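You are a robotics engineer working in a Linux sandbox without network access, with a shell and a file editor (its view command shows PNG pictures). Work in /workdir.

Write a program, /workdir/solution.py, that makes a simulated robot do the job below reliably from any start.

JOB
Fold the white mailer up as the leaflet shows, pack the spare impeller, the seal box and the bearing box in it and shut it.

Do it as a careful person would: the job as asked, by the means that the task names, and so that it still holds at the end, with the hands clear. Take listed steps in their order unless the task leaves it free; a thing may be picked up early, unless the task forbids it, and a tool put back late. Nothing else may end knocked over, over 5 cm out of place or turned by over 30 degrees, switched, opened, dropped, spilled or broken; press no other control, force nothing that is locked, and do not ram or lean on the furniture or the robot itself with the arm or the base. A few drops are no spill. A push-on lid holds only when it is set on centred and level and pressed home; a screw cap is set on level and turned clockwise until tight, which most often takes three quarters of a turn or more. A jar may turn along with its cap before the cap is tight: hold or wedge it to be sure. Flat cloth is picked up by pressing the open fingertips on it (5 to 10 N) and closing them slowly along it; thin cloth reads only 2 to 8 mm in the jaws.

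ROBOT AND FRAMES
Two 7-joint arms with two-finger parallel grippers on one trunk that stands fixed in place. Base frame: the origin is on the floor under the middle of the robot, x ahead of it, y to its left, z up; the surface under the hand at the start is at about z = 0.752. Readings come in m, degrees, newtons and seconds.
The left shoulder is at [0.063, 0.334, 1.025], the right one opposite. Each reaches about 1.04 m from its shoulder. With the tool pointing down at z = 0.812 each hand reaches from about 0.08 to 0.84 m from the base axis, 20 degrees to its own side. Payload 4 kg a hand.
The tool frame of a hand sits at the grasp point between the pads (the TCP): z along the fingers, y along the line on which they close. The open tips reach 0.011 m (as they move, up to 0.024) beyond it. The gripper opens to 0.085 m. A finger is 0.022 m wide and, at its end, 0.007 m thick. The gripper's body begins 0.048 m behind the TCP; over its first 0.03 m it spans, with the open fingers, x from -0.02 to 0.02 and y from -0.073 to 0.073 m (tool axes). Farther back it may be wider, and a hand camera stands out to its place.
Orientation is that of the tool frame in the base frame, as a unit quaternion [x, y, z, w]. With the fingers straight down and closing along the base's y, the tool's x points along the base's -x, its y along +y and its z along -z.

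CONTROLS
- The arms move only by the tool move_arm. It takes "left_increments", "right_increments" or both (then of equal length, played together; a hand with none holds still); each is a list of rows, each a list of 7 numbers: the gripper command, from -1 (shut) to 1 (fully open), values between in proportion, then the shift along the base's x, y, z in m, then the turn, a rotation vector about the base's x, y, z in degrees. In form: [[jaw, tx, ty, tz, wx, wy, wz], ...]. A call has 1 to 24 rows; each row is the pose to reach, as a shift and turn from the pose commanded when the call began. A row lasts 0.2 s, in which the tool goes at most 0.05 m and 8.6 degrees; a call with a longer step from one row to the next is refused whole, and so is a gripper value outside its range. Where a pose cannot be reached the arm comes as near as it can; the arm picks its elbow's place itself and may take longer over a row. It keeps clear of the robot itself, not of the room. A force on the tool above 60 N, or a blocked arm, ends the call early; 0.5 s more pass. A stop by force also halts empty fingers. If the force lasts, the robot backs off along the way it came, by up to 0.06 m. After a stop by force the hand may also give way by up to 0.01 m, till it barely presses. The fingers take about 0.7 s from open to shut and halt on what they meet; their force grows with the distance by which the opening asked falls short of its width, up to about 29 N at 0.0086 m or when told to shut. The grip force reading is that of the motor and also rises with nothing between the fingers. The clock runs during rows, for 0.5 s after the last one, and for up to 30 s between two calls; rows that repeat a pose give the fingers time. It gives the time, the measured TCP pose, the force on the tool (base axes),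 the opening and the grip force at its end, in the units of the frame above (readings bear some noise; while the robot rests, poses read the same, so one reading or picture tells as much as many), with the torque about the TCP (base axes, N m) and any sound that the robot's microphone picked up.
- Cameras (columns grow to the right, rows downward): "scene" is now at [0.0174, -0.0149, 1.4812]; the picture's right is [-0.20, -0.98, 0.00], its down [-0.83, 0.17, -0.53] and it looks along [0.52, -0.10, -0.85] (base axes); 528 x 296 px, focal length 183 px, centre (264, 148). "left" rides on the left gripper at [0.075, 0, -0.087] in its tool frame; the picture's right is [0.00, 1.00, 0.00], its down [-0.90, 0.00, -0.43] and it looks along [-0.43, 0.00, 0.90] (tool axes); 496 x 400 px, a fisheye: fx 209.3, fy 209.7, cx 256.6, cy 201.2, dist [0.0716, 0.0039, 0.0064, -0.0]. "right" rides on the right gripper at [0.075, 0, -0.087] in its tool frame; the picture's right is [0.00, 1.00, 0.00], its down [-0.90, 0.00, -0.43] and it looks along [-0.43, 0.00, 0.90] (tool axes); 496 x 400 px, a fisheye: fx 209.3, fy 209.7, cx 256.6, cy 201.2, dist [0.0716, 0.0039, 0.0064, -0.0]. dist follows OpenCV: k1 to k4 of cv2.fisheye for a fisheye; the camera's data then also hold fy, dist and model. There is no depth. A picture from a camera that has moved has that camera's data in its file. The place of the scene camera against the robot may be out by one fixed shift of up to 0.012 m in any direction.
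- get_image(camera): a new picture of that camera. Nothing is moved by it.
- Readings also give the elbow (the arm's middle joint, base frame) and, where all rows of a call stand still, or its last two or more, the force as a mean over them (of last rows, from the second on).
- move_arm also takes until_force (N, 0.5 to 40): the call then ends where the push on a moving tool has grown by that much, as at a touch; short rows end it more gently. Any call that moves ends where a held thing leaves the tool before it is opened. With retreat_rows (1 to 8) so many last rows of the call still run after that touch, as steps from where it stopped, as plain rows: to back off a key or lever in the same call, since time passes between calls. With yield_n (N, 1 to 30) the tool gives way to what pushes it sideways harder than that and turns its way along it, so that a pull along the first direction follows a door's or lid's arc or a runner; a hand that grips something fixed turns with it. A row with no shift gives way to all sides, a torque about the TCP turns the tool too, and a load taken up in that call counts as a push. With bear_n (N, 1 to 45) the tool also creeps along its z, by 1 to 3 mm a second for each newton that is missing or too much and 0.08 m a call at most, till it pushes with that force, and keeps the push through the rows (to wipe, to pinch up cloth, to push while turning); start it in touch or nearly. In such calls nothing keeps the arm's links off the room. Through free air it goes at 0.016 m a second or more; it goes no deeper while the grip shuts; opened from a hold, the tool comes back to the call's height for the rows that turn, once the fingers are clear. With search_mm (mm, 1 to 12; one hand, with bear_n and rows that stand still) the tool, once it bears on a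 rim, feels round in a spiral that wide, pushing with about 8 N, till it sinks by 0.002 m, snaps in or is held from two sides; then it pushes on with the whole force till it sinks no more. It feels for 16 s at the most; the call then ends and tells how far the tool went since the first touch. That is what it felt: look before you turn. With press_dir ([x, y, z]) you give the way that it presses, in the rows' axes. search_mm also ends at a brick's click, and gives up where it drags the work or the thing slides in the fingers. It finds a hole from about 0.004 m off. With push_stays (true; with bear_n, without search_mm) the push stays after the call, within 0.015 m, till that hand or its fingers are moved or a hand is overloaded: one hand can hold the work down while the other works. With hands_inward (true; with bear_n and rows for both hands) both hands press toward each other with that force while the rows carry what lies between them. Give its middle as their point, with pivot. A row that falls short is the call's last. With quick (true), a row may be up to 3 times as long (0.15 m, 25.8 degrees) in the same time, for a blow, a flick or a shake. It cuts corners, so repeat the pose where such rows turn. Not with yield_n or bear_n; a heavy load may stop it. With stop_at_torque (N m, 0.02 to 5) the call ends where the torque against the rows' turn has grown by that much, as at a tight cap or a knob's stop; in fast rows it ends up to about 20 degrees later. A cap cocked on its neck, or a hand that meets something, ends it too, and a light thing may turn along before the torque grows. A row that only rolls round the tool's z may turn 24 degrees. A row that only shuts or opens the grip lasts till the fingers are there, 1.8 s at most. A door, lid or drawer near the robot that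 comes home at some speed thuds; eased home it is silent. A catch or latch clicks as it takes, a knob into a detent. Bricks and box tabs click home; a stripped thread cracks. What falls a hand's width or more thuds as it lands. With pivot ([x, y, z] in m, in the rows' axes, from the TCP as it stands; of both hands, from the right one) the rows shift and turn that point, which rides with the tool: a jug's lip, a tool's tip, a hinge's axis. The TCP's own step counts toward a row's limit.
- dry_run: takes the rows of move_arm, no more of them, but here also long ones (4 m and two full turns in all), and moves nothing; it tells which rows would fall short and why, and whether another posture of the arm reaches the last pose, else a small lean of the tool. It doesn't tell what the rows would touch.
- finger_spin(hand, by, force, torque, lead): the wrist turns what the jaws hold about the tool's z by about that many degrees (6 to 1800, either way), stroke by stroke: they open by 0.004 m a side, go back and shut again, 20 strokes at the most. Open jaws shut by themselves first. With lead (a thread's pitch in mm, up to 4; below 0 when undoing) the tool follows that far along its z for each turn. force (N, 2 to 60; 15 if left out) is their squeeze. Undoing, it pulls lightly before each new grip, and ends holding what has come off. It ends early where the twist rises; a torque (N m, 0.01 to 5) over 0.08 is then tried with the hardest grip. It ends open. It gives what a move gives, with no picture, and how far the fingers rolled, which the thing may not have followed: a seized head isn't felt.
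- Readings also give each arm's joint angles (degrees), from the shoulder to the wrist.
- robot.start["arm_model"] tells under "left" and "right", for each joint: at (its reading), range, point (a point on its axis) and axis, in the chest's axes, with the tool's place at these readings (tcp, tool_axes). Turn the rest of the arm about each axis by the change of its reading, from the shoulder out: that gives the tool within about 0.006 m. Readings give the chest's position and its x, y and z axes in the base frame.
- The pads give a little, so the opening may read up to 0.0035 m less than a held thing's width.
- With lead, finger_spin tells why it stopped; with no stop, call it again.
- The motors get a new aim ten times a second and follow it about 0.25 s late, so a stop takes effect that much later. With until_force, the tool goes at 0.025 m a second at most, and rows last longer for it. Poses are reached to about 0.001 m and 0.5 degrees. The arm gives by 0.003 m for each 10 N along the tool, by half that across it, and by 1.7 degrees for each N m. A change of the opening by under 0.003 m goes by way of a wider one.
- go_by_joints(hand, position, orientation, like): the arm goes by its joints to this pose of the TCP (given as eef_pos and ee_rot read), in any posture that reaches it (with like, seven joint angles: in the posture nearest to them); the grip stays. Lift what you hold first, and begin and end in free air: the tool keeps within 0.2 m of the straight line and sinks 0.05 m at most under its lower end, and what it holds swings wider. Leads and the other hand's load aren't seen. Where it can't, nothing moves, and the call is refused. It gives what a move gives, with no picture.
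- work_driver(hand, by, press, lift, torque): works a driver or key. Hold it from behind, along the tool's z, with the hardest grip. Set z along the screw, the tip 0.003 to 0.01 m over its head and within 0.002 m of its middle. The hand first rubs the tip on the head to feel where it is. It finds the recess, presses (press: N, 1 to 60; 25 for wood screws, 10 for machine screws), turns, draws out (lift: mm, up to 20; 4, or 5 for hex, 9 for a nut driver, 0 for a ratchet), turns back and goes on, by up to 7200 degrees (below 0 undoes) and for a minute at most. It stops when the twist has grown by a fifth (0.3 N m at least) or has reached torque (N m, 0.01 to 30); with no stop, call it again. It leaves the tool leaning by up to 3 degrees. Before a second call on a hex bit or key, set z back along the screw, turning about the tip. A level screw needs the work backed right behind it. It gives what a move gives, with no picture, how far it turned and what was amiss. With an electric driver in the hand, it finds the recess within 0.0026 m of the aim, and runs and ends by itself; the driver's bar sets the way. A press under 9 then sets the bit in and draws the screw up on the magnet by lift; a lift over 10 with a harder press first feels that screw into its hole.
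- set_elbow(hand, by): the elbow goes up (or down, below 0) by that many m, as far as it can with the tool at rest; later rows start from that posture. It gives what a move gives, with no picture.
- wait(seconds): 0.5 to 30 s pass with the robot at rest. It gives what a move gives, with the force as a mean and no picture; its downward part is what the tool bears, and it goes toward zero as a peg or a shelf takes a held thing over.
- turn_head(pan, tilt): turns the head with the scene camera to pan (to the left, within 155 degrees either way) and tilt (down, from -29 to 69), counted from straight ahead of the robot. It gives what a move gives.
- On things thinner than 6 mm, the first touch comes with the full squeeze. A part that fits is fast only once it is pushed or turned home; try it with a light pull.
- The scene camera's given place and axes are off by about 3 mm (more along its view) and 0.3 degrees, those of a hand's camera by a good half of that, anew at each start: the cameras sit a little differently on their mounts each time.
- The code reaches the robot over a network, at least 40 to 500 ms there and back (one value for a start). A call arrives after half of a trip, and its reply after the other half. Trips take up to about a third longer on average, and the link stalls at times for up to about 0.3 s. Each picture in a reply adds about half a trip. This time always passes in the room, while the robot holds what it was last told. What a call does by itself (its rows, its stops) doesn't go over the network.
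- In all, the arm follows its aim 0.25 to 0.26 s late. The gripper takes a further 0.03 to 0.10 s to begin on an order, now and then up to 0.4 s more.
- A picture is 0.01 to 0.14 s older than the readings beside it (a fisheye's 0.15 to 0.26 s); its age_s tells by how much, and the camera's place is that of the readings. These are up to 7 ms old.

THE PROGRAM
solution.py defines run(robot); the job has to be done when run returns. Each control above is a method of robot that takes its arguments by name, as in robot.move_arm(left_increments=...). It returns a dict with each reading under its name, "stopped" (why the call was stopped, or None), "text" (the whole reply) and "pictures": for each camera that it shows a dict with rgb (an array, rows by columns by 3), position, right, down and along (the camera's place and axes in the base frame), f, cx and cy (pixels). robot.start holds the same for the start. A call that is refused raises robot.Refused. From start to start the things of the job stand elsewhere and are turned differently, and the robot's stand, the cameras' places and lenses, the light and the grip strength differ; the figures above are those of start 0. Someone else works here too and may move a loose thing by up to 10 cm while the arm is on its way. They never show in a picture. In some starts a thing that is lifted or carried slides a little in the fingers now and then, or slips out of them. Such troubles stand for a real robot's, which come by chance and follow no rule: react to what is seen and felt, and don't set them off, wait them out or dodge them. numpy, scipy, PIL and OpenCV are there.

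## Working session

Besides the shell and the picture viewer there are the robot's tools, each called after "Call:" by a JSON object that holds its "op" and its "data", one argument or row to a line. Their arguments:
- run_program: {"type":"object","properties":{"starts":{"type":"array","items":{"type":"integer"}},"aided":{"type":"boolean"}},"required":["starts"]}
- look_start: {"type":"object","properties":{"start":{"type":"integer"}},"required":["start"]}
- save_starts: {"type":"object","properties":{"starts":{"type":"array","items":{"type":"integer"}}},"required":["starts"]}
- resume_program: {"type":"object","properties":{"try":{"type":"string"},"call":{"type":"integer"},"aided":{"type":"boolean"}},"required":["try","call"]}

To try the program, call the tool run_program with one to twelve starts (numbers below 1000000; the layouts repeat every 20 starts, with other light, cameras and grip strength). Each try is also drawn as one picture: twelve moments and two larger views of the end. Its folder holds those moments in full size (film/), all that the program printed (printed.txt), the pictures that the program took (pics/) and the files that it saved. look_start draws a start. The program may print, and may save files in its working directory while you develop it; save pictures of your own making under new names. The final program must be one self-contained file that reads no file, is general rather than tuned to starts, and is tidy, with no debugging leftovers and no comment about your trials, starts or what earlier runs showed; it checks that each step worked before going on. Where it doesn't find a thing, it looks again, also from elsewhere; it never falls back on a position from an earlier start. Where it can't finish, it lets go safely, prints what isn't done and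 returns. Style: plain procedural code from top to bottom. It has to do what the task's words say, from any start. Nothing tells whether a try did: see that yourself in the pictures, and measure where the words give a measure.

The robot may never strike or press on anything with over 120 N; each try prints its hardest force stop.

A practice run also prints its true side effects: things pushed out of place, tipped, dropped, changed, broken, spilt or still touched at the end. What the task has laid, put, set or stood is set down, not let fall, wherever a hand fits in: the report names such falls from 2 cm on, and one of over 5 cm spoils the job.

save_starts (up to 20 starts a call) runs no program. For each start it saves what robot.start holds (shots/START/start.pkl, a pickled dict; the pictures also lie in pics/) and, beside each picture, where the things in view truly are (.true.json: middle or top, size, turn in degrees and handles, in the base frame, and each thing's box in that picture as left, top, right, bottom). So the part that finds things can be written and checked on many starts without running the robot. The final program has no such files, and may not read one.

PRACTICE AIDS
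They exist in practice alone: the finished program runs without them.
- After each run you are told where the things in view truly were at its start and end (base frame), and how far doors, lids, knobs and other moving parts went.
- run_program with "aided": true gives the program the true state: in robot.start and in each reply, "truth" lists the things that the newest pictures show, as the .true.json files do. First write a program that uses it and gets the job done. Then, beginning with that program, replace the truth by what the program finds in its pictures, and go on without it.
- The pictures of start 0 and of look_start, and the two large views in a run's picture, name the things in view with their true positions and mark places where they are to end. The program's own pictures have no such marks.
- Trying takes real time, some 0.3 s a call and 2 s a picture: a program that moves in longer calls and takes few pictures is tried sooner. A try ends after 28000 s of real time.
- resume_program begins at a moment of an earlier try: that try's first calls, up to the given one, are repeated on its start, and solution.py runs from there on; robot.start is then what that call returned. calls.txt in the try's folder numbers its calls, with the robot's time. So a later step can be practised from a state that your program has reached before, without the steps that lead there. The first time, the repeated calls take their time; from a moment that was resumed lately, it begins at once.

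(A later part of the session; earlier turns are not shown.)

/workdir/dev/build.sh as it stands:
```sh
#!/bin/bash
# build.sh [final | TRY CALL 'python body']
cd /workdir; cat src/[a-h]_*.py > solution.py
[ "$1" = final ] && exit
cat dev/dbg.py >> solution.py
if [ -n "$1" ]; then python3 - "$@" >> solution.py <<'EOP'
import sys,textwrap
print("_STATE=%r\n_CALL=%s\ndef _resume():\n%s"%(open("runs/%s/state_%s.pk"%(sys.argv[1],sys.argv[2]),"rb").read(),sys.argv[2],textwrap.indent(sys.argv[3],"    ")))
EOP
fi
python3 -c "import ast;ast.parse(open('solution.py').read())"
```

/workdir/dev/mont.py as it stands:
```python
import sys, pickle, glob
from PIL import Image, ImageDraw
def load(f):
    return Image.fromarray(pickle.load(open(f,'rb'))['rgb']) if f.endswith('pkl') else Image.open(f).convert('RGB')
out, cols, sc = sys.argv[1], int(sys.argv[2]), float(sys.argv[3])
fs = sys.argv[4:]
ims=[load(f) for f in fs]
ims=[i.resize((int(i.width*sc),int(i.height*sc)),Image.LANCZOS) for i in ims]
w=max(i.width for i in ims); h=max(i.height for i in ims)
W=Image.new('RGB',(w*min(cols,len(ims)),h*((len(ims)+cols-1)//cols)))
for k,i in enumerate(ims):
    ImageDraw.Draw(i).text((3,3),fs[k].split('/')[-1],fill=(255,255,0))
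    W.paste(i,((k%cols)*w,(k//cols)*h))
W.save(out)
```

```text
truly, at the end (base frame, m): white mailer middle [0.396, 0.247, 0.753], turned -139.0 degrees; spare impeller middle [0.452, 0.268, 0.763], turned -106.0 degrees; white mailer inside top [0.398, 0.244, 0.755], turned -139.0 degrees; seal box middle [0.354, 0.238, 0.763], turned 31.0 degrees; bearing box middle [0.457, 0.133, 0.76], turned -103.0 degrees; white mailer left lid wing middle [0.51, 0.283, 0.877], turned to 0.4 degrees (shut 90.0, open 0.0); white mailer tuck flap middle [0.425, 0.214, 0.962], turned to 1.4 degrees (shut 90.0, open 0.0); white mailer left wall top middle [0.464, 0.306, 0.829], turned to 88.8 degrees (shut 90.0, open 0.0); white mailer lid middle [0.427, 0.211, 0.878], turned to 1.3 degrees (shut 90.0, open 0.0); white mailer left outer wall middle [0.466, 0.308, 0.791], turned to 89.6 degrees (shut 90.0, open 0.0); white mailer left inner wall middle [0.461, 0.304, 0.792], turned to 90.7 degrees (shut 90.0, open 0.0); white mailer right lid wing middle [0.345, 0.139, 0.877], turned to -1.2 degrees (shut 90.0, open 0.0); white mailer back wall middle [0.429, 0.209, 0.791], turned to 91.0 degrees (shut 90.0, open 0.0); white mailer front wall middle [0.362, 0.286, 0.791], turned to 89.8 degrees (shut 90.0, open 0.0); white mailer right wall top middle [0.328, 0.188, 0.829], turned to 88.1 degrees (shut 90.0, open 0.0); white mailer right inner wall middle [0.33, 0.191, 0.792], turned to 91.4 degrees (shut 90.0, open 0.0)
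truly, parts that move: white mailer left back ear turns from 90 (shut) to 0 (open) degrees: 0 at the start, -24.2 to 155.6 on the way, 89.4 at the end; white mailer left lid wing turns from 90 (shut) to 0 (open) degrees: 0 at the start, 0 to 0.9 on the way, 0.4 at the end; white mailer back wall turns from 90 (shut) to 0 (open) degrees: -0 at the start, -0 to 146.6 on the way, 91 at the end; white mailer left outer wall turns from 90 (shut) to 0 (open) degrees: -0 at the start, -0.1 to 90.2 on the way, 89.6 at the end; white mailer left wall top turns from 90 (shut) to 0 (open) degrees: 0 at the start, -0.1 to 90.7 on the way, 88.8 at the end; white mailer lid turns from 90 (shut) to 0 (open) degrees: -0 at the start, -1.2 to 9.6 on the way, 1.3 at the end; white mailer left inner wall turns from 90 (shut) to 0 (open) degrees: 0 at the start, 0 to 110.4 on the way, 90.7 at the end; white mailer tuck flap turns from 90 (shut) to 0 (open) degrees: -0 at the start, -0.1 to 4.7 on the way, 1.4 at the end
stopped, because the mailer is not as expected; not done: packing, wings, lid

start 116: the program ran to its end; ended at 669 s after 341 calls; force stops 0; side effects: none; picture: runs/052_start116/film.png
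truly, at the start (base frame, m): white mailer middle [0.381, -0.139, 0.753], turned -89.0 degrees; spare impeller middle [0.522, 0.282, 0.76], turned -109.0 degrees; white mailer inside top [0.385, -0.139, 0.755], turned -89.0 degrees; seal box middle [0.483, -0.567, 0.76], turned 126.0 degrees; bearing box middle [0.51, -0.374, 0.76], turned 4.0 degrees; white mailer left outer wall middle [0.378, -0.008, 0.753], turned to -0.0 degrees (shut 90.0, open 0.0); white mailer left wall top middle [0.377, 0.033, 0.753], turned to 0.0 degrees (shut 90.0, open 0.0); white mailer left inner wall middle [0.376, 0.073, 0.753], turned to 0.0 degrees (shut 90.0, open 0.0); white mailer left front ear middle [0.29, -0.028, 0.753], turned to -0.0 degrees (shut 90.0, open 0.0); white mailer left back ear middle [0.465, -0.024, 0.753], turned to 0.0 degrees (shut 90.0, open 0.0); white mailer front wall middle [0.292, -0.141, 0.753], turned to -0.0 degrees (shut 90.0, open 0.0); white mailer back wall middle [0.47, -0.137, 0.753], turned to -0.0 degrees (shut 90.0, open 0.0); white mailer left lid wing middle [0.553, -0.026, 0.753], turned to 0.0 degrees (shut 90.0, open 0.0); white mailer lid middle [0.557, -0.135, 0.753], turned to -0.0 degrees (shut 90.0, open 0.0); white mailer right inner wall middle [0.385, -0.351, 0.753], turned to 0.0 degrees (shut 90.0, open 0.0); white mailer right wall top middle [0.384, -0.311, 0.753], turned to 0.0 degrees (shut 90.0, open 0.0)
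truly, at the end (base frame, m): white mailer middle [0.45, 0.0, 0.753], turned -91.0 degrees; white mailer right wall top middle [0.448, -0.09, 0.829], turned to 90.3 degrees (shut 90.0, open 0.0); white mailer left wall top middle [0.451, 0.09, 0.828], turned to 91.2 degrees (shut 90.0, open 0.0); white mailer right outer wall middle [0.448, -0.094, 0.791], turned to 89.6 degrees (shut 90.0, open 0.0); white mailer left outer wall middle [0.451, 0.093, 0.791], turned to 89.6 degrees (shut 90.0, open 0.0); white mailer right lid wing middle [0.451, -0.082, 0.799], turned to 89.8 degrees (shut 90.0, open 0.0); white mailer right inner wall middle [0.448, -0.087, 0.792], turned to 89.1 degrees (shut 90.0, open 0.0); white mailer left inner wall middle [0.451, 0.086, 0.792], turned to 88.2 degrees (shut 90.0, open 0.0); white mailer lid middle [0.45, 0.0, 0.826], turned to 91.6 degrees (shut 90.0, open 0.0); white mailer back wall middle [0.501, -0.001, 0.791], turned to 91.0 degrees (shut 90.0, open 0.0); white mailer tuck flap middle [0.401, 0.001, 0.79], turned to 88.0 degrees (shut 90.0, open 0.0); white mailer front wall middle [0.398, 0.001, 0.791], turned to 89.3 degrees (shut 90.0, open 0.0); leaflet middle [0.85, -0.115, 0.885], turned -90.0 degrees
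truly, parts that move: white mailer left outer wall turns from 90 (shut) to 0 (open) degrees: -0 at the start, -0.1 to 90.4 on the way, 89.6 at the end; white mailer left wall top turns from 90 (shut) to 0 (open) degrees: 0 at the start, 0 to 92.7 on the way, 91.2 at the end; white mailer left inner wall turns from 90 (shut) to 0 (open) degrees: 0 at the start, 0 to 111 on the way, 88.2 at the end; white mailer left front ear turns from 90 (shut) to 0 (open) degrees: -0 at the start, -29.9 to 155 on the way, 89.5 at the end; white mailer left back ear turns from 90 (shut) to 0 (open) degrees: 0 at the start, -26.7 to 155 on the way, 89.5 at the end; white mailer front wall turns from 90 (shut) to 0 (open) degrees: -0 at the start, -0 to 147.7 on the way, 89.3 at the end; white mailer back wall turns from 90 (shut) to 0 (open) degrees: -0 at the start, -0 to 147.4 on the way, 91 at the end; white mailer left lid wing turns from 90 (shut) to 0 (open) degrees: 0 at the start, 0 to 160.8 on the way, 91.1 at the end
the mailer is folded, packed and shut

start 117: the program ran to its end; ended at 763 s after 397 calls; force stops 0; side effects: none; picture: runs/052_start117/film.png
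truly, at the start (base frame, m): white mailer middle [0.559, -0.032, 0.753], turned -120.0 degrees; spare impeller middle [0.512, 0.337, 0.76], turned -50.0 degrees; white mailer inside top [0.563, -0.034, 0.755], turned -120.0 degrees; seal box middle [0.563, -0.266, 0.76], turned -25.0 degrees; bearing box middle [0.612, -0.338, 0.76], turned 88.0 degrees; white mailer left front ear middle [0.539, 0.109, 0.753], turned to -0.0 degrees (shut 90.0, open 0.0); white mailer right inner wall middle [0.455, -0.216, 0.753], turned to 0.0 degrees (shut 90.0, open 0.0); white mailer right wall top middle [0.475, -0.182, 0.753], turned to 0.0 degrees (shut 90.0, open 0.0); white mailer right back ear middle [0.58, -0.174, 0.753], turned to 0.0 degrees (shut 90.0, open 0.0); white mailer left wall top middle [0.644, 0.117, 0.753], turned to 0.0 degrees (shut 90.0, open 0.0); white mailer left outer wall middle [0.624, 0.082, 0.753], turned to -0.0 degrees (shut 90.0, open 0.0); white mailer right lid wing middle [0.658, -0.214, 0.753], turned to 0.0 degrees (shut 90.0, open 0.0); white mailer left inner wall middle [0.664, 0.152, 0.753], turned to 0.0 degrees (shut 90.0, open 0.0); white mailer right outer wall middle [0.495, -0.146, 0.753], turned to -0.0 degrees (shut 90.0, open 0.0); white mailer front wall middle [0.482, 0.011, 0.753], turned to -0.0 degrees (shut 90.0, open 0.0); white mailer left back ear middle [0.691, 0.023, 0.753], turned to 0.0 degrees (shut 90.0, open 0.0)
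truly, at the end (base frame, m): white mailer right wall top middle [0.52, -0.09, 0.828], turned to 92.2 degrees (shut 90.0, open 0.0); white mailer left wall top middle [0.532, 0.09, 0.828], turned to 93.5 degrees (shut 90.0, open 0.0); white mailer right lid wing middle [0.523, -0.082, 0.799], turned to 89.3 degrees (shut 90.0, open 0.0); white mailer right outer wall middle [0.519, -0.093, 0.791], turned to 89.6 degrees (shut 90.0, open 0.0); white mailer left lid wing middle [0.534, 0.081, 0.799], turned to 91.3 degrees (shut 90.0, open 0.0); white mailer left outer wall middle [0.532, 0.093, 0.791], turned to 89.7 degrees (shut 90.0, open 0.0); white mailer right inner wall middle [0.52, -0.086, 0.792], turned to 87.3 degrees (shut 90.0, open 0.0); white mailer left inner wall middle [0.531, 0.086, 0.791], turned to 85.9 degrees (shut 90.0, open 0.0); white mailer right front ear middle [0.49, -0.088, 0.79], turned to 89.4 degrees (shut 90.0, open 0.0); white mailer lid middle [0.526, 0.0, 0.826], turned to 91.6 degrees (shut 90.0, open 0.0); white mailer back wall middle [0.576, -0.003, 0.791], turned to 91.0 degrees (shut 90.0, open 0.0); white mailer tuck flap middle [0.477, 0.003, 0.79], turned to 88.0 degrees (shut 90.0, open 0.0); white mailer front wall middle [0.473, 0.004, 0.791], turned to 87.7 degrees (shut 90.0, open 0.0)
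truly, parts that move: white mailer left front ear turns from 90 (shut) to 0 (open) degrees: -0 at the start, -24.5 to 156.2 on the way, 89.4 at the end; white mailer right inner wall turns from 90 (shut) to 0 (open) degrees: 0 at the start, 0 to 106.2 on the way, 87.3 at the end; white mailer right wall top turns from 90 (shut) to 0 (open) degrees: 0 at the start, 0 to 94.5 on the way, 92.2 at the end; white mailer right back ear turns from 90 (shut) to 0 (open) degrees: 0 at the start, -27.1 to 157.9 on the way, 89.5 at the end; white mailer left wall top turns from 90 (shut) to 0 (open) degrees: 0 at the start, 0 to 94.9 on the way, 93.5 at the end; white mailer left outer wall turns from 90 (shut) to 0 (open) degrees: -0 at the start, -0.1 to 90.3 on the way, 89.7 at the end; white mailer right lid wing turns from 90 (shut) to 0 (open) degrees: 0 at the start, 0 to 158.5 on the way, 89.3 at the end; white mailer left inner wall turns from 90 (shut) to 0 (open) degrees: 0 at the start, 0 to 104.9 on the way, 85.9 at the end
looking again, because the card is not in the fingers
looking again, because the card is not in the fingers
stopped, because the lid is not shut; not done: lid

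start 118: the program ran to its end; ended at 693 s after 370 calls; force stops 0; side effects: none; picture: runs/052_start118/film.png
truly, at the start (base frame, m): white mailer middle [0.478, -0.096, 0.753], turned -60.0 degrees; spare impeller middle [0.404, 0.302, 0.76], turned 168.0 degrees; white mailer inside top [0.482, -0.094, 0.755], turned -60.0 degrees; seal box middle [0.456, -0.386, 0.76], turned 143.0 degrees; bearing box middle [0.37, -0.273, 0.76], turned 36.0 degrees; white mailer left back ear middle [0.498, 0.045, 0.753], turned to 0.0 degrees (shut 90.0, open 0.0); white mailer left wall top middle [0.393, 0.053, 0.753], turned to 0.0 degrees (shut 90.0, open 0.0); white mailer left inner wall middle [0.373, 0.088, 0.753], turned to 0.0 degrees (shut 90.0, open 0.0); white mailer left outer wall middle [0.413, 0.018, 0.753], turned to -0.0 degrees (shut 90.0, open 0.0); white mailer left lid wing middle [0.576, 0.086, 0.753], turned to 0.0 degrees (shut 90.0, open 0.0); white mailer left front ear middle [0.346, -0.042, 0.753], turned to -0.0 degrees (shut 90.0, open 0.0); white mailer back wall middle [0.556, -0.052, 0.753], turned to -0.0 degrees (shut 90.0, open 0.0); white mailer lid middle [0.631, -0.009, 0.753], turned to -0.0 degrees (shut 90.0, open 0.0); white mailer front wall middle [0.401, -0.14, 0.753], turned to -0.0 degrees (shut 90.0, open 0.0); white mailer tuck flap middle [0.704, 0.033, 0.753], turned to -0.0 degrees (shut 90.0, open 0.0); white mailer right front ear middle [0.458, -0.238, 0.753], turned to -0.0 degrees (shut 90.0, open 0.0)
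truly, at the end (base frame, m): white mailer right wall top middle [0.434, -0.09, 0.828], turned to 91.2 degrees (shut 90.0, open 0.0); white mailer left wall top middle [0.428, 0.09, 0.828], turned to 92.5 degrees (shut 90.0, open 0.0); white mailer right outer wall middle [0.434, -0.093, 0.791], turned to 89.6 degrees (shut 90.0, open 0.0); white mailer left outer wall middle [0.428, 0.094, 0.791], turned to 89.6 degrees (shut 90.0, open 0.0); white mailer right lid wing middle [0.436, -0.082, 0.799], turned to 89.4 degrees (shut 90.0, open 0.0); white mailer right inner wall middle [0.434, -0.086, 0.792], turned to 88.2 degrees (shut 90.0, open 0.0); white mailer left inner wall middle [0.428, 0.086, 0.792], turned to 87.0 degrees (shut 90.0, open 0.0); white mailer lid middle [0.431, 0.0, 0.826], turned to 91.6 degrees (shut 90.0, open 0.0); white mailer back wall middle [0.482, 0.002, 0.791], turned to 91.0 degrees (shut 90.0, open 0.0); white mailer tuck flap middle [0.382, -0.001, 0.79], turned to 88.0 degrees (shut 90.0, open 0.0); white mailer front wall middle [0.379, -0.001, 0.791], turned to 89.3 degrees (shut 90.0, open 0.0)
truly, parts that move: white mailer left back ear turns from 90 (shut) to 0 (open) degrees: 0 at the start, -27.6 to 156 on the way, 89.5 at the end; white mailer left wall top turns from 90 (shut) to 0 (open) degrees: 0 at the start, 0 to 93.9 on the way, 92.5 at the end; white mailer left inner wall turns from 90 (shut) to 0 (open) degrees: 0 at the start, 0 to 101.8 on the way, 87 at the end; white mailer left outer wall turns from 90 (shut) to 0 (open) degrees: -0 at the start, -0.1 to 90.3 on the way, 89.6 at the end; white mailer left lid wing turns from 90 (shut) to 0 (open) degrees: 0 at the start, 0 to 159.5 on the way, 90 at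 the end; white mailer left front ear turns from 90 (shut) to 0 (open) degrees: -0 at the start, -27.9 to 155.1 on the way, 89.5 at the end; white mailer back wall turns from 90 (shut) to 0 (open) degrees: -0 at the start, -0 to 147.7 on the way, 91 at the end; white mailer lid turns from 90 (shut) to 0 (open) degrees: -0 at the start, -30.2 to 91.6 on the way, 91.6 at the end
trying again, because the bearing box is not in the fingers
the mailer is folded, packed and shut

start 119: the program ran to its end; ended at 637 s after 363 calls; force stops 0; side effects: none; picture: runs/052_start119/film.png
truly, at the start (base frame, m): white mailer middle [0.544, 0.091, 0.753], turned -72.0 degrees; spare impeller middle [0.502, 0.396, 0.76], turned -73.0 degrees; white mailer inside top [0.548, 0.093, 0.755], turned -72.0 degrees; seal box middle [0.477, -0.303, 0.76], turned 53.0 degrees; bearing box middle [0.504, -0.16, 0.76], turned -177.0 degrees; white mailer left inner wall middle [0.48, 0.293, 0.753], turned to 0.0 degrees (shut 90.0, open 0.0); white mailer left wall top middle [0.492, 0.255, 0.753], turned to 0.0 degrees (shut 90.0, open 0.0); white mailer left back ear middle [0.594, 0.225, 0.753], turned to 0.0 degrees (shut 90.0, open 0.0); white mailer left outer wall middle [0.505, 0.216, 0.753], turned to -0.0 degrees (shut 90.0, open 0.0); white mailer left lid wing middle [0.678, 0.249, 0.753], turned to 0.0 degrees (shut 90.0, open 0.0); white mailer right inner wall middle [0.608, -0.11, 0.753], turned to 0.0 degrees (shut 90.0, open 0.0); white mailer right wall top middle [0.596, -0.072, 0.753], turned to 0.0 degrees (shut 90.0, open 0.0); white mailer right front ear middle [0.495, -0.042, 0.753], turned to -0.0 degrees (shut 90.0, open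 0.0); white mailer left front ear middle [0.427, 0.173, 0.753], turned to -0.0 degrees (shut 90.0, open 0.0); white mailer right outer wall middle [0.584, -0.033, 0.753], turned to -0.0 degrees (shut 90.0, open 0.0); white mailer back wall middle [0.629, 0.118, 0.753], turned to -0.0 degrees (shut 90.0, open 0.0)
truly, at the end (base frame, m): white mailer left wall top middle [0.475, 0.087, 0.828], turned to 92.7 degrees (shut 90.0, open 0.0); white mailer right wall top middle [0.476, -0.093, 0.828], turned to 90.9 degrees (shut 90.0, open 0.0); white mailer left outer wall middle [0.475, 0.091, 0.791], turned to 89.6 degrees (shut 90.0, open 0.0); white mailer right outer wall middle [0.476, -0.096, 0.791], turned to 89.6 degrees (shut 90.0, open 0.0); white mailer right lid wing middle [0.479, -0.085, 0.799], turned to 89.2 degrees (shut 90.0, open 0.0); white mailer left inner wall middle [0.475, 0.084, 0.792], turned to 86.7 degrees (shut 90.0, open 0.0); white mailer right inner wall middle [0.476, -0.089, 0.792], turned to 88.6 degrees (shut 90.0, open 0.0); white mailer lid middle [0.476, -0.003, 0.826], turned to 91.6 degrees (shut 90.0, open 0.0); white mailer back wall middle [0.526, -0.002, 0.791], turned to 91.0 degrees (shut 90.0, open 0.0); white mailer tuck flap middle [0.427, -0.003, 0.79], turned to 88.0 degrees (shut 90.0, open 0.0); white mailer front wall middle [0.424, -0.003, 0.791], turned to 89.3 degrees (shut 90.0, open 0.0)
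truly, parts that move: white mailer left inner wall turns from 90 (shut) to 0 (open) degrees: 0 at the start, 0 to 105.1 on the way, 86.7 at the end; white mailer left wall top turns from 90 (shut) to 0 (open) degrees: 0 at the start, 0 to 94 on the way, 92.7 at the end; white mailer left back ear turns from 90 (shut) to 0 (open) degrees: 0 at the start, -26.9 to 152.5 on the way, 89.5 at the end; white mailer left outer wall turns from 90 (shut) to 0 (open) degrees: -0 at the start, -0.1 to 90.3 on the way, 89.6 at the end; white mailer left lid wing turns from 90 (shut) to 0 (open) degrees: 0 at the start, 0 to 158.4 on the way, 89.5 at the end; white mailer right inner wall turns from 90 (shut) to 0 (open) degrees: 0 at the start, 0 to 105.5 on the way, 88.6 at the end; white mailer right wall top turns from 90 (shut) to 0 (open) degrees: 0 at the start, -0.1 to 93.3 on the way, 90.9 at the end; white mailer right front ear turns from 90 (shut) to 0 (open) degrees: -0 at the start, -27.5 to 155.4 on the way, 89.5 at the end
the mailer is folded, packed and shut
```

View /workdir/runs/052_start115/film.png

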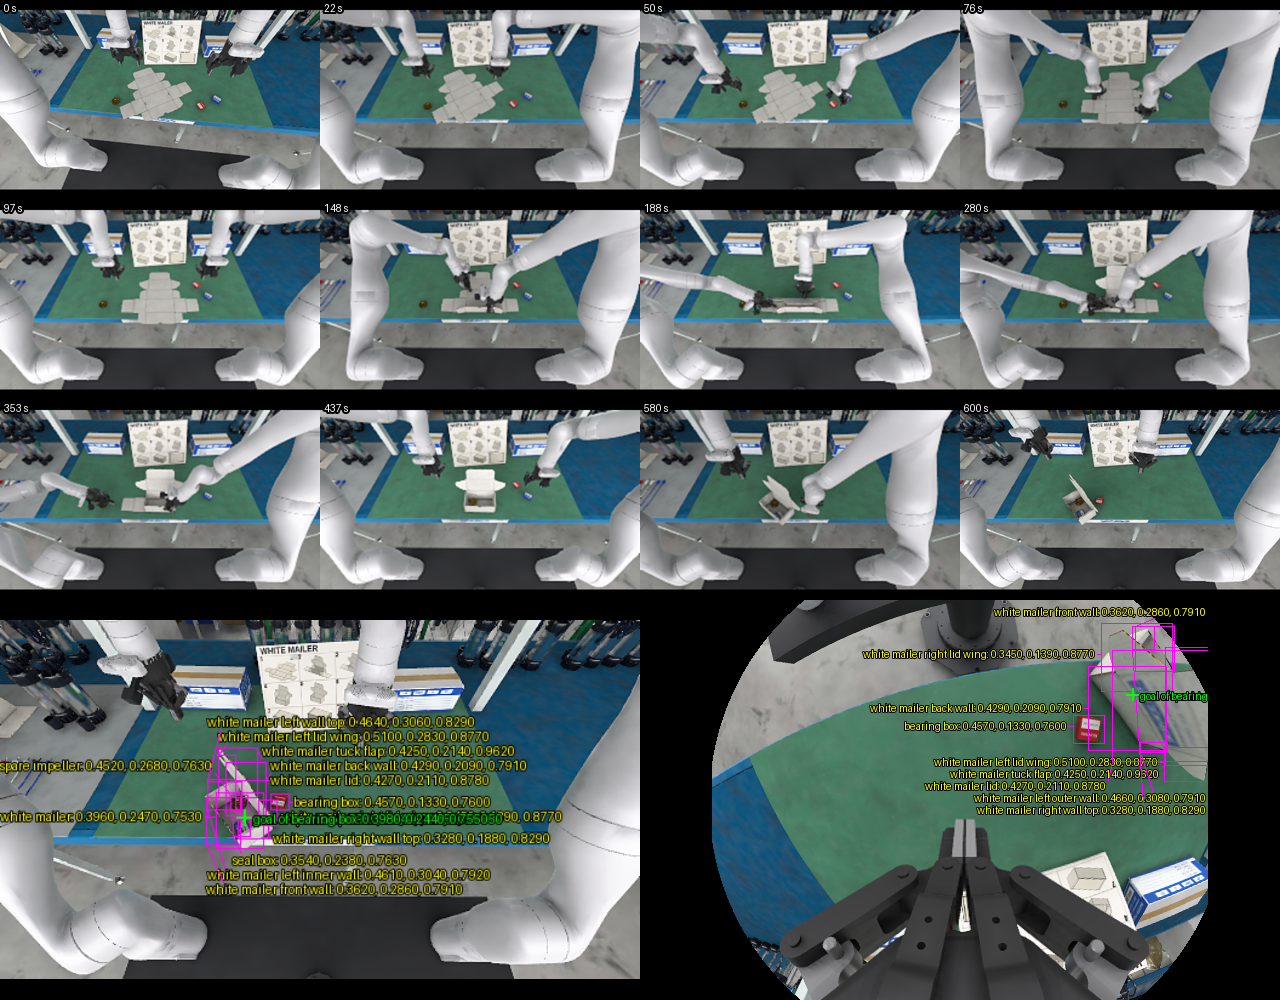

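```bash
cd /workdir && tail -75 runs/052_start115/calls.txt | awk '{printf "%s:%s:%s  ", $1,$2,$4} END{print ""}'; ls runs/052_start115/pics | grep png | tail -24 | tr '\n' ' '; echo; tail -95 runs/052_start117/calls.txt | awk '{printf "%s:%s:%s  ", $1,$2,$4} END{print ""}'; ls runs/052_start117/pics | grep png | tail -24 | tr '\n' ' '; cat dev/dbg.py
```

```text
270:475.5:move_arm  271:477.1:move_arm  272:477.2:get_image  273:482.0:move_arm  274:482.1:get_image  275:483.3:move_arm  276:484.9:move_arm  277:487.1:move_arm  278:487.2:get_image  279:488.4:move_arm  280:489.2:move_arm  281:494.3:move_arm  282:498.5:move_arm  283:500.3:move_arm  284:502.7:move_arm  285:503.9:move_arm  286:506.6:move_arm  287:507.4:move_arm  288:508.2:go_by_joints  289:509.2:go_by_joints  290:509.4:get_image  291:509.5:get_image  292:510.0:get_image  293:513.5:move_arm  294:513.6:get_image  295:517.5:move_arm  296:519.6:move_arm  297:521.0:move_arm  298:524.2:move_arm  299:525.0:move_arm  300:526.3:move_arm  301:529.3:move_arm  302:529.4:get_image  303:533.4:move_arm  304:535.5:move_arm  305:537.0:move_arm  306:538.0:move_arm  307:538.8:move_arm  308:539.8:move_arm  309:543.0:move_arm  310:543.1:get_image  311:546.5:move_arm  312:548.3:go_by_joints  313:549.7:go_by_joints  314:550.9:move_arm  315:551.0:get_image  316:551.2:get_image  317:551.4:get_image  318:554.6:move_arm  319:554.7:get_image  320:560.5:move_arm  321:563.2:move_arm  322:563.3:get_image  323:565.3:move_arm  324:566.9:move_arm  325:569.1:move_arm  326:569.2:get_image  327:570.4:move_arm  328:571.2:move_arm  329:576.8:move_arm  330:580.2:move_arm  331:582.8:move_arm  332:584.1:move_arm  333:585.5:move_arm  334:586.3:move_arm  335:588.9:move_arm  336:591.1:move_arm  337:592.8:go_by_joints  338:593.6:go_by_joints  339:593.7:get_image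  340:593.9:get_image  341:594.4:get_image  342:596.0:wait  343:597.6:move_arm  344:600.0:move_arm  
282_right.png 284_right.png 288_right.png 306_left.png 307_right.png 309_left.png 312_right.png 314_right.png 319_right.png 331_left.png 332_right.png 333_scene.png 335_left.png 343_left.png 352_left.png 357_scene.png 358_left.png 359_right.png 361_right.png 364_right.png 368_right.png 382_left.png 383_right.png 384_scene.png 
303:534.2:move_arm  304:537.2:move_arm  305:538.4:move_arm  306:542.0:move_arm  307:543.8:move_arm  308:544.6:go_by_joints  309:545.8:go_by_joints  310:545.9:get_image  311:546.1:get_image  312:550.8:move_arm  313:552.2:move_arm  314:557.8:move_arm  315:560.0:move_arm  316:562.2:move_arm  317:563.5:move_arm  318:566.3:move_arm  319:568.0:move_arm  320:568.8:go_by_joints  321:569.7:go_by_joints  322:569.8:get_image  323:570.1:get_image  324:576.3:move_arm  325:580.2:move_arm  326:582.1:move_arm  327:585.7:move_arm  328:587.1:move_arm  329:593.3:move_arm  330:594.3:move_arm  331:595.9:move_arm  332:597.1:move_arm  333:600.4:move_arm  334:602.0:move_arm  335:607.4:move_arm  336:608.4:move_arm  337:612.5:move_arm  338:617.1:move_arm  339:618.1:move_arm  340:619.2:move_arm  341:620.0:move_arm  342:626.0:move_arm  343:628.4:move_arm  344:629.3:go_by_joints  345:631.2:go_by_joints  346:631.3:get_image  347:631.5:get_image  348:639.6:move_arm  349:643.5:move_arm  350:644.9:move_arm  351:648.5:move_arm  352:649.9:move_arm  353:651.0:wait  354:655.4:move_arm  355:656.5:move_arm  356:662.1:move_arm  357:666.0:move_arm  358:668.0:move_arm  359:668.8:go_by_joints  360:669.7:go_by_joints  361:669.8:get_image  362:670.0:get_image  363:678.1:move_arm  364:682.0:move_arm  365:683.4:move_arm  366:687.0:move_arm  367:688.4:move_arm  368:689.5:wait  369:693.9:move_arm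  370:695.1:move_arm  371:700.6:move_arm  372:704.4:move_arm  373:706.4:move_arm  374:707.2:go_by_joints  375:708.1:go_by_joints  376:708.2:get_image  377:708.4:get_image  378:716.3:move_arm  379:720.1:move_arm  380:722.0:move_arm  381:725.4:move_arm  382:730.8:move_arm  383:731.9:move_arm  384:736.0:move_arm  385:740.7:move_arm  386:742.4:move_arm  387:743.5:move_arm  388:744.3:move_arm  389:751.0:move_arm  390:753.5:move_arm  391:754.3:go_by_joints  392:755.3:go_by_joints  393:755.4:get_image  394:755.6:get_image  395:759.3:wait  396:760.9:move_arm  397:762.5:move_arm  
286_right.png 304_left.png 305_right.png 307_left.png 310_right.png 312_right.png 316_right.png 329_left.png 330_right.png 332_left.png 337_left.png 338_right.png 350_left.png 351_right.png 363_left.png 364_right.png 389_left.png 390_right.png 405_left.png 406_right.png 421_left.png 422_right.png 439_left.png 440_right.png 

# ======== development only
import sys as _sys, pickle as _pk, traceback as _tb, builtins as _b
def _log(*a):
    with open("log.txt", "a") as f: f.write(" ".join(str(x) for x in a) + "\n")
def print(*a): _log("PRINT", *a); _b.print(*a)
def _fm(v, k=0): return "(" + ",".join("%.*f" % (k, x) for x in v) + ")"
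_D = dict(n=0, T={}, last={}, call=0)
def _where():
    f = _sys._getframe(2); names = []
    while f:
        if f.f_code.co_name not in ("send", "move", "move_one", "move_pair", "call", "run", "_run", "wrapped", "<lambda>", "see", "settle_arm", "press", "pinch", "release", "pause", "<listcomp>") and f.f_globals is globals(): names.append("%s:%d" % (f.f_code.co_name, f.f_lineno))
        f = f.f_back
    return names[0] if names else "run"
class _Robot:
    def __init__(s, r): s.r = r; s.start = r.start; s.Refused = r.Refused
    def __getattr__(s, name):
        def call(**k):
            w = _where()
            try: r = getattr(s.r, name)(**k)
            except s.r.Refused as e: _log("REFUSED", w, name, e); raise
            _D["call"] += 1
            T = {t["name"].replace("white mailer ", ""): t for t in (r.get("truth") or [])}
            if name == "get_image":
                _D["n"] += 1
                _pk.dump(dict(r["pictures"][k["camera"]], truth=r.get("truth"), state={a: b for a, b in state.items() if a in ("box", "folds", "mounts", "parts", "mat")}), open("%03d_%s_%s.pkl" % (_D["n"], w.split(":")[0].replace("_", ""), k["camera"]), "wb"))
            line = "#%d %.0fs %s %s" % (_D["call"], r.get("t", 0), w, {"move_arm": "", "go_by_joints": "J"}.get(name, name))
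            if name != "get_image":
                old = state.get("reading"); state["reading"] = r
                for h in HANDS:
                    if h + "_increments" in k or k.get("hand") == h or np.linalg.norm(force(h)) > 3:
                        line += " %s%sF%s" % (h[0].upper(), _fm(tips_at(h)), _fm(force(h))) + ("g%.1f" % opening(h) if opening(h) > 0.5 else "")
                with open("joints.txt", "a") as f: f.write("%d %s %s %s\n" % (_D["call"], w, _fm(r["left_joint angles"]), _fm(r["right_joint angles"])))
                state["reading"] = old
            ch = ""
            for n, t in sorted(T.items()):
                if "now" in t: v = "%.0f" % (t["now"] + 1e-3); key = "".join(x[0] for x in n.split()) if n != "lid" else n; v = "0" if v == "-0" else v; sh = v
                elif "centre" in t and n in ("white mailer", *PARTS):
                    key = n.split()[-1][:3] if n in ("white mailer", "spare impeller") else n[:3]; v = str(t["centre"]) + str(t["yaw"]) + str(t.get("tilt"))
                    sh = _fm(to_box(np.array(t["centre"]) * 1000)) + "y%.0f" % wrap(t["yaw"] - state["box"][2]) + ("t%.0f" % t["tilt"] if t.get("tilt") else "")
                else: continue
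                if _D["last"].get(key, "0") != v: ch += " %s=%s" % (key, sh)
                _D["last"][key] = v
            _D["T"].update(T)
            ex = [l for l in r["text"].split("\n") if l and not l.startswith(("t:", "left", "right", "chest", "head", "stops so far", "stopped"))] if name != "get_image" else []
            _log(line + (" |" + ch if ch else "") + (" TEXT " + str(ex) if ex else "") + (" STOP " + r["stopped"] if r.get("stopped") else ""))
            return r
        return call
_fit_mailer = fit_mailer
def fit_mailer(*a, **k):
    v, c, s = r = _fit_mailer(*a, **k); t = _D["T"].get("white mailer")
    _D["fit"] = (c * s, "   FIT", _fm([v["x"], v["y"], v["yaw"]], 1), ("err" + _fm([v["x"] - t["centre"][0] * 1000, v["y"] - t["centre"][1] * 1000, wrap(v["yaw"] - t["yaw"])], 1)) if t else "", c, "%.2f" % s,
         " ".join("%s=%.0f" % (n if isinstance(n, str) else ("r" if n[1] > 0 else "l") + n[0].replace(" ", ""), v[n]) for n in list(a[2])[-4:]))
    _D.setdefault("fits", []).append(_D["fit"])
    return r
_locate = locate
def locate(*a, **k):
    _D["fits"] = []
    try: _locate(*a, **k)
    finally: _log(*max(_D["fits"])[1:], "| all", " ".join("%.0f" % f[0] for f in _D["fits"]))
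_sight = sight_part
def sight_part(name, *a):
    d = _sight(name, *a); t = _D["T"].get(name); p = state["parts"][name]
    if t: _log("   PART", name, "moved %.0f" % d, "err" + _fm([p[0] - t["centre"][0] * 1000, p[1] - t["centre"][1] * 1000, wrap(p[2] - t["yaw"], 180)], 1))
    return d
def _mark(f):
    def wrapped(*a, **k):
        _log("== %s%s @%d" % (f.__name__, a if len(str(a)) < 30 else "", _D["call"]), " ".join("%s=%s" % kv for kv in _D["last"].items() if len(kv[1]) < 5 and kv[1] != "0"))
        _pk.dump({a: b for a, b in state.items() if a not in ("robot", "reading")}, open("state_%d.pk" % _D["call"], "wb"))
        return f(*a, **k)
    return wrapped
for _n in "survey lay_out park slide_blank fold_front fold_back fold_ears fold_side pack fold_wing hold_rim crease_tuck lower_lid press_lid drag withdraw".split():
    if _n in globals(): globals()[_n] = _mark(globals()[_n])
_run = run
def run(robot):
    try:
        if "_resume" in globals():
            state.clear(); state.update(_pk.loads(_STATE), robot=_Robot(robot), reading=robot.start); _D["call"] = _CALL; _resume()
        else: _run(_Robot(robot))
    except Exception: _log("CRASH", " | ".join("%s:%d" % (f.name, f.lineno) for f in _tb.extract_tb(_sys.exc_info()[2]) if f.name != "wrapped"), repr(_sys.exc_info()[1]))
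    _log("== END", " ".join("%s=%s" % kv for kv in _D["last"].items() if len(kv[1]) < 5 and kv[1] != "0"))
```

```bash
cd /workdir/runs/052_start115/pics && python3 /workdir/dev/mont.py /tmp/a.png 4 0.75 306_left.png 307_right.png 309_left.png 314_right.png 319_right.png 331_left.png 332_right.png 333_scene.png 335_left.png 343_left.png 352_left.png 357_scene.png 358_left.png 359_right.png 364_right.png 384_scene.png
```

```text
(no output)
```

View /tmp/a.png

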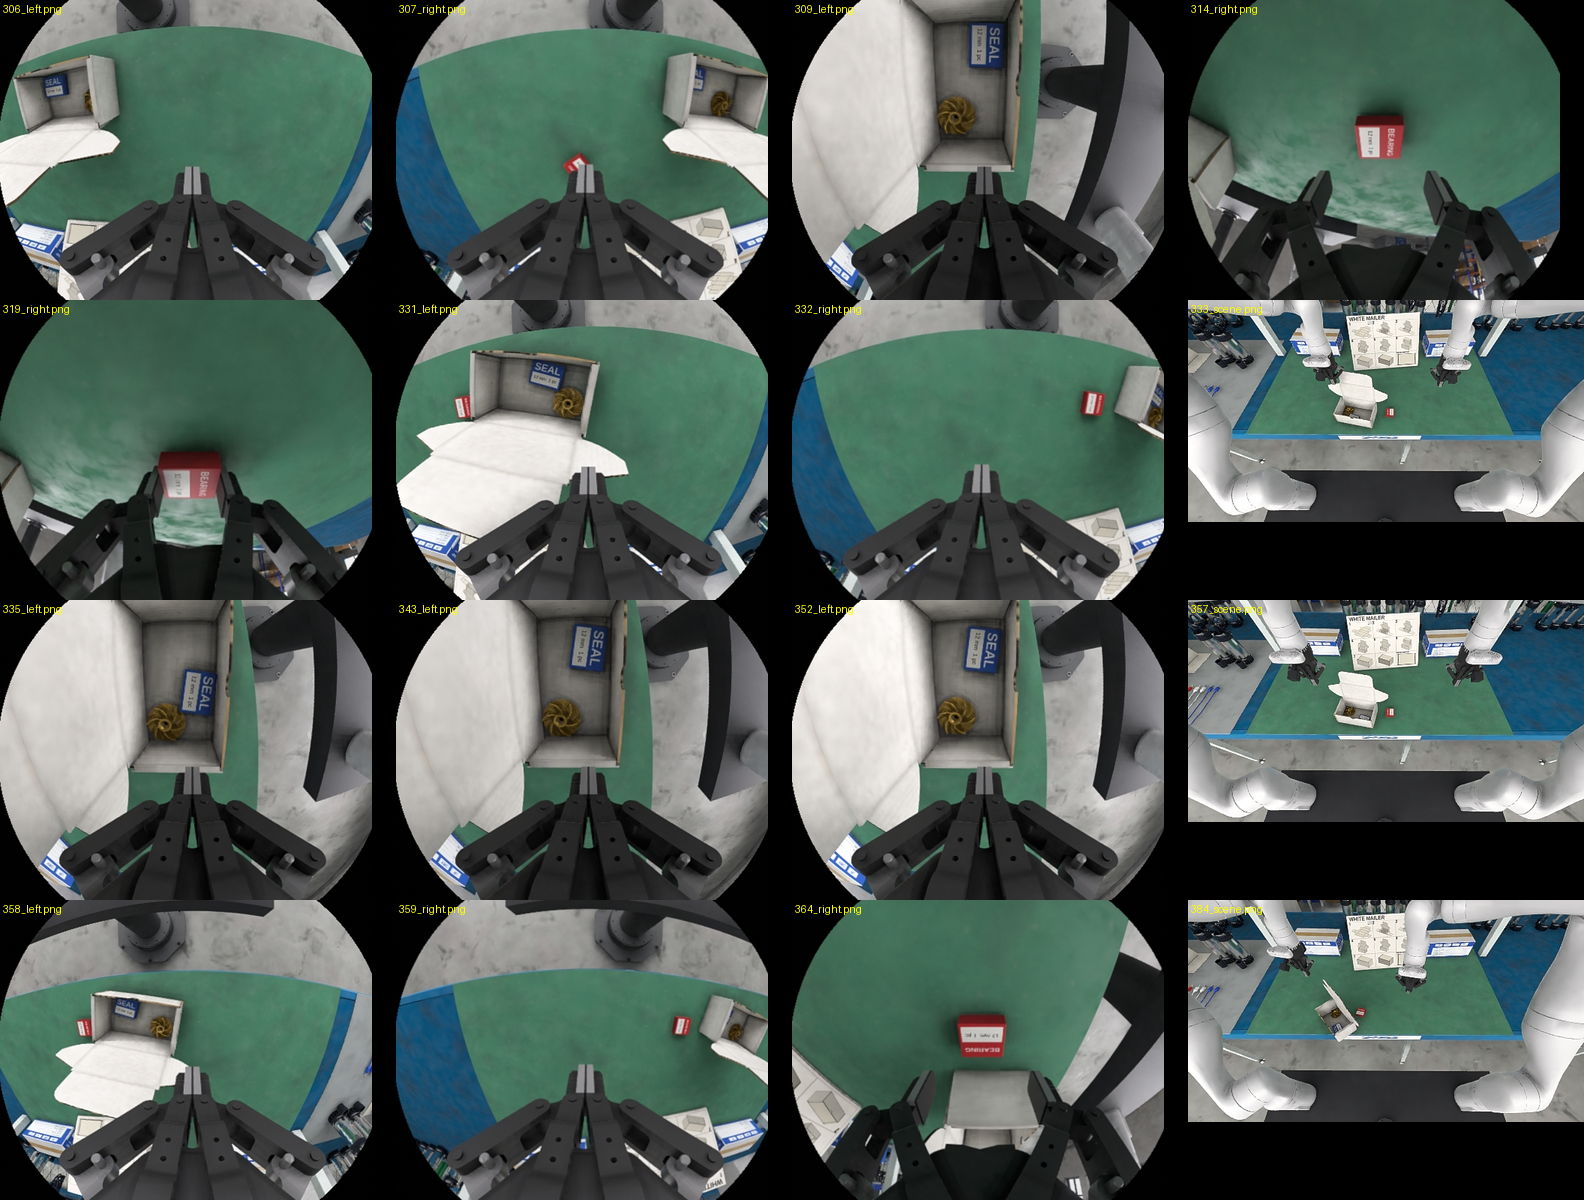

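```bash
cd /workdir && cp solution.py dev/final_v1.py && dev/build.sh && cd runs/052_start117/pics && python3 /workdir/dev/mont.py /tmp/b.png 4 0.75 363_left.png 364_right.png 389_left.png 390_right.png 405_left.png 406_right.png 421_left.png 422_right.png 439_left.png 440_right.png
```

```text
(no output)
```

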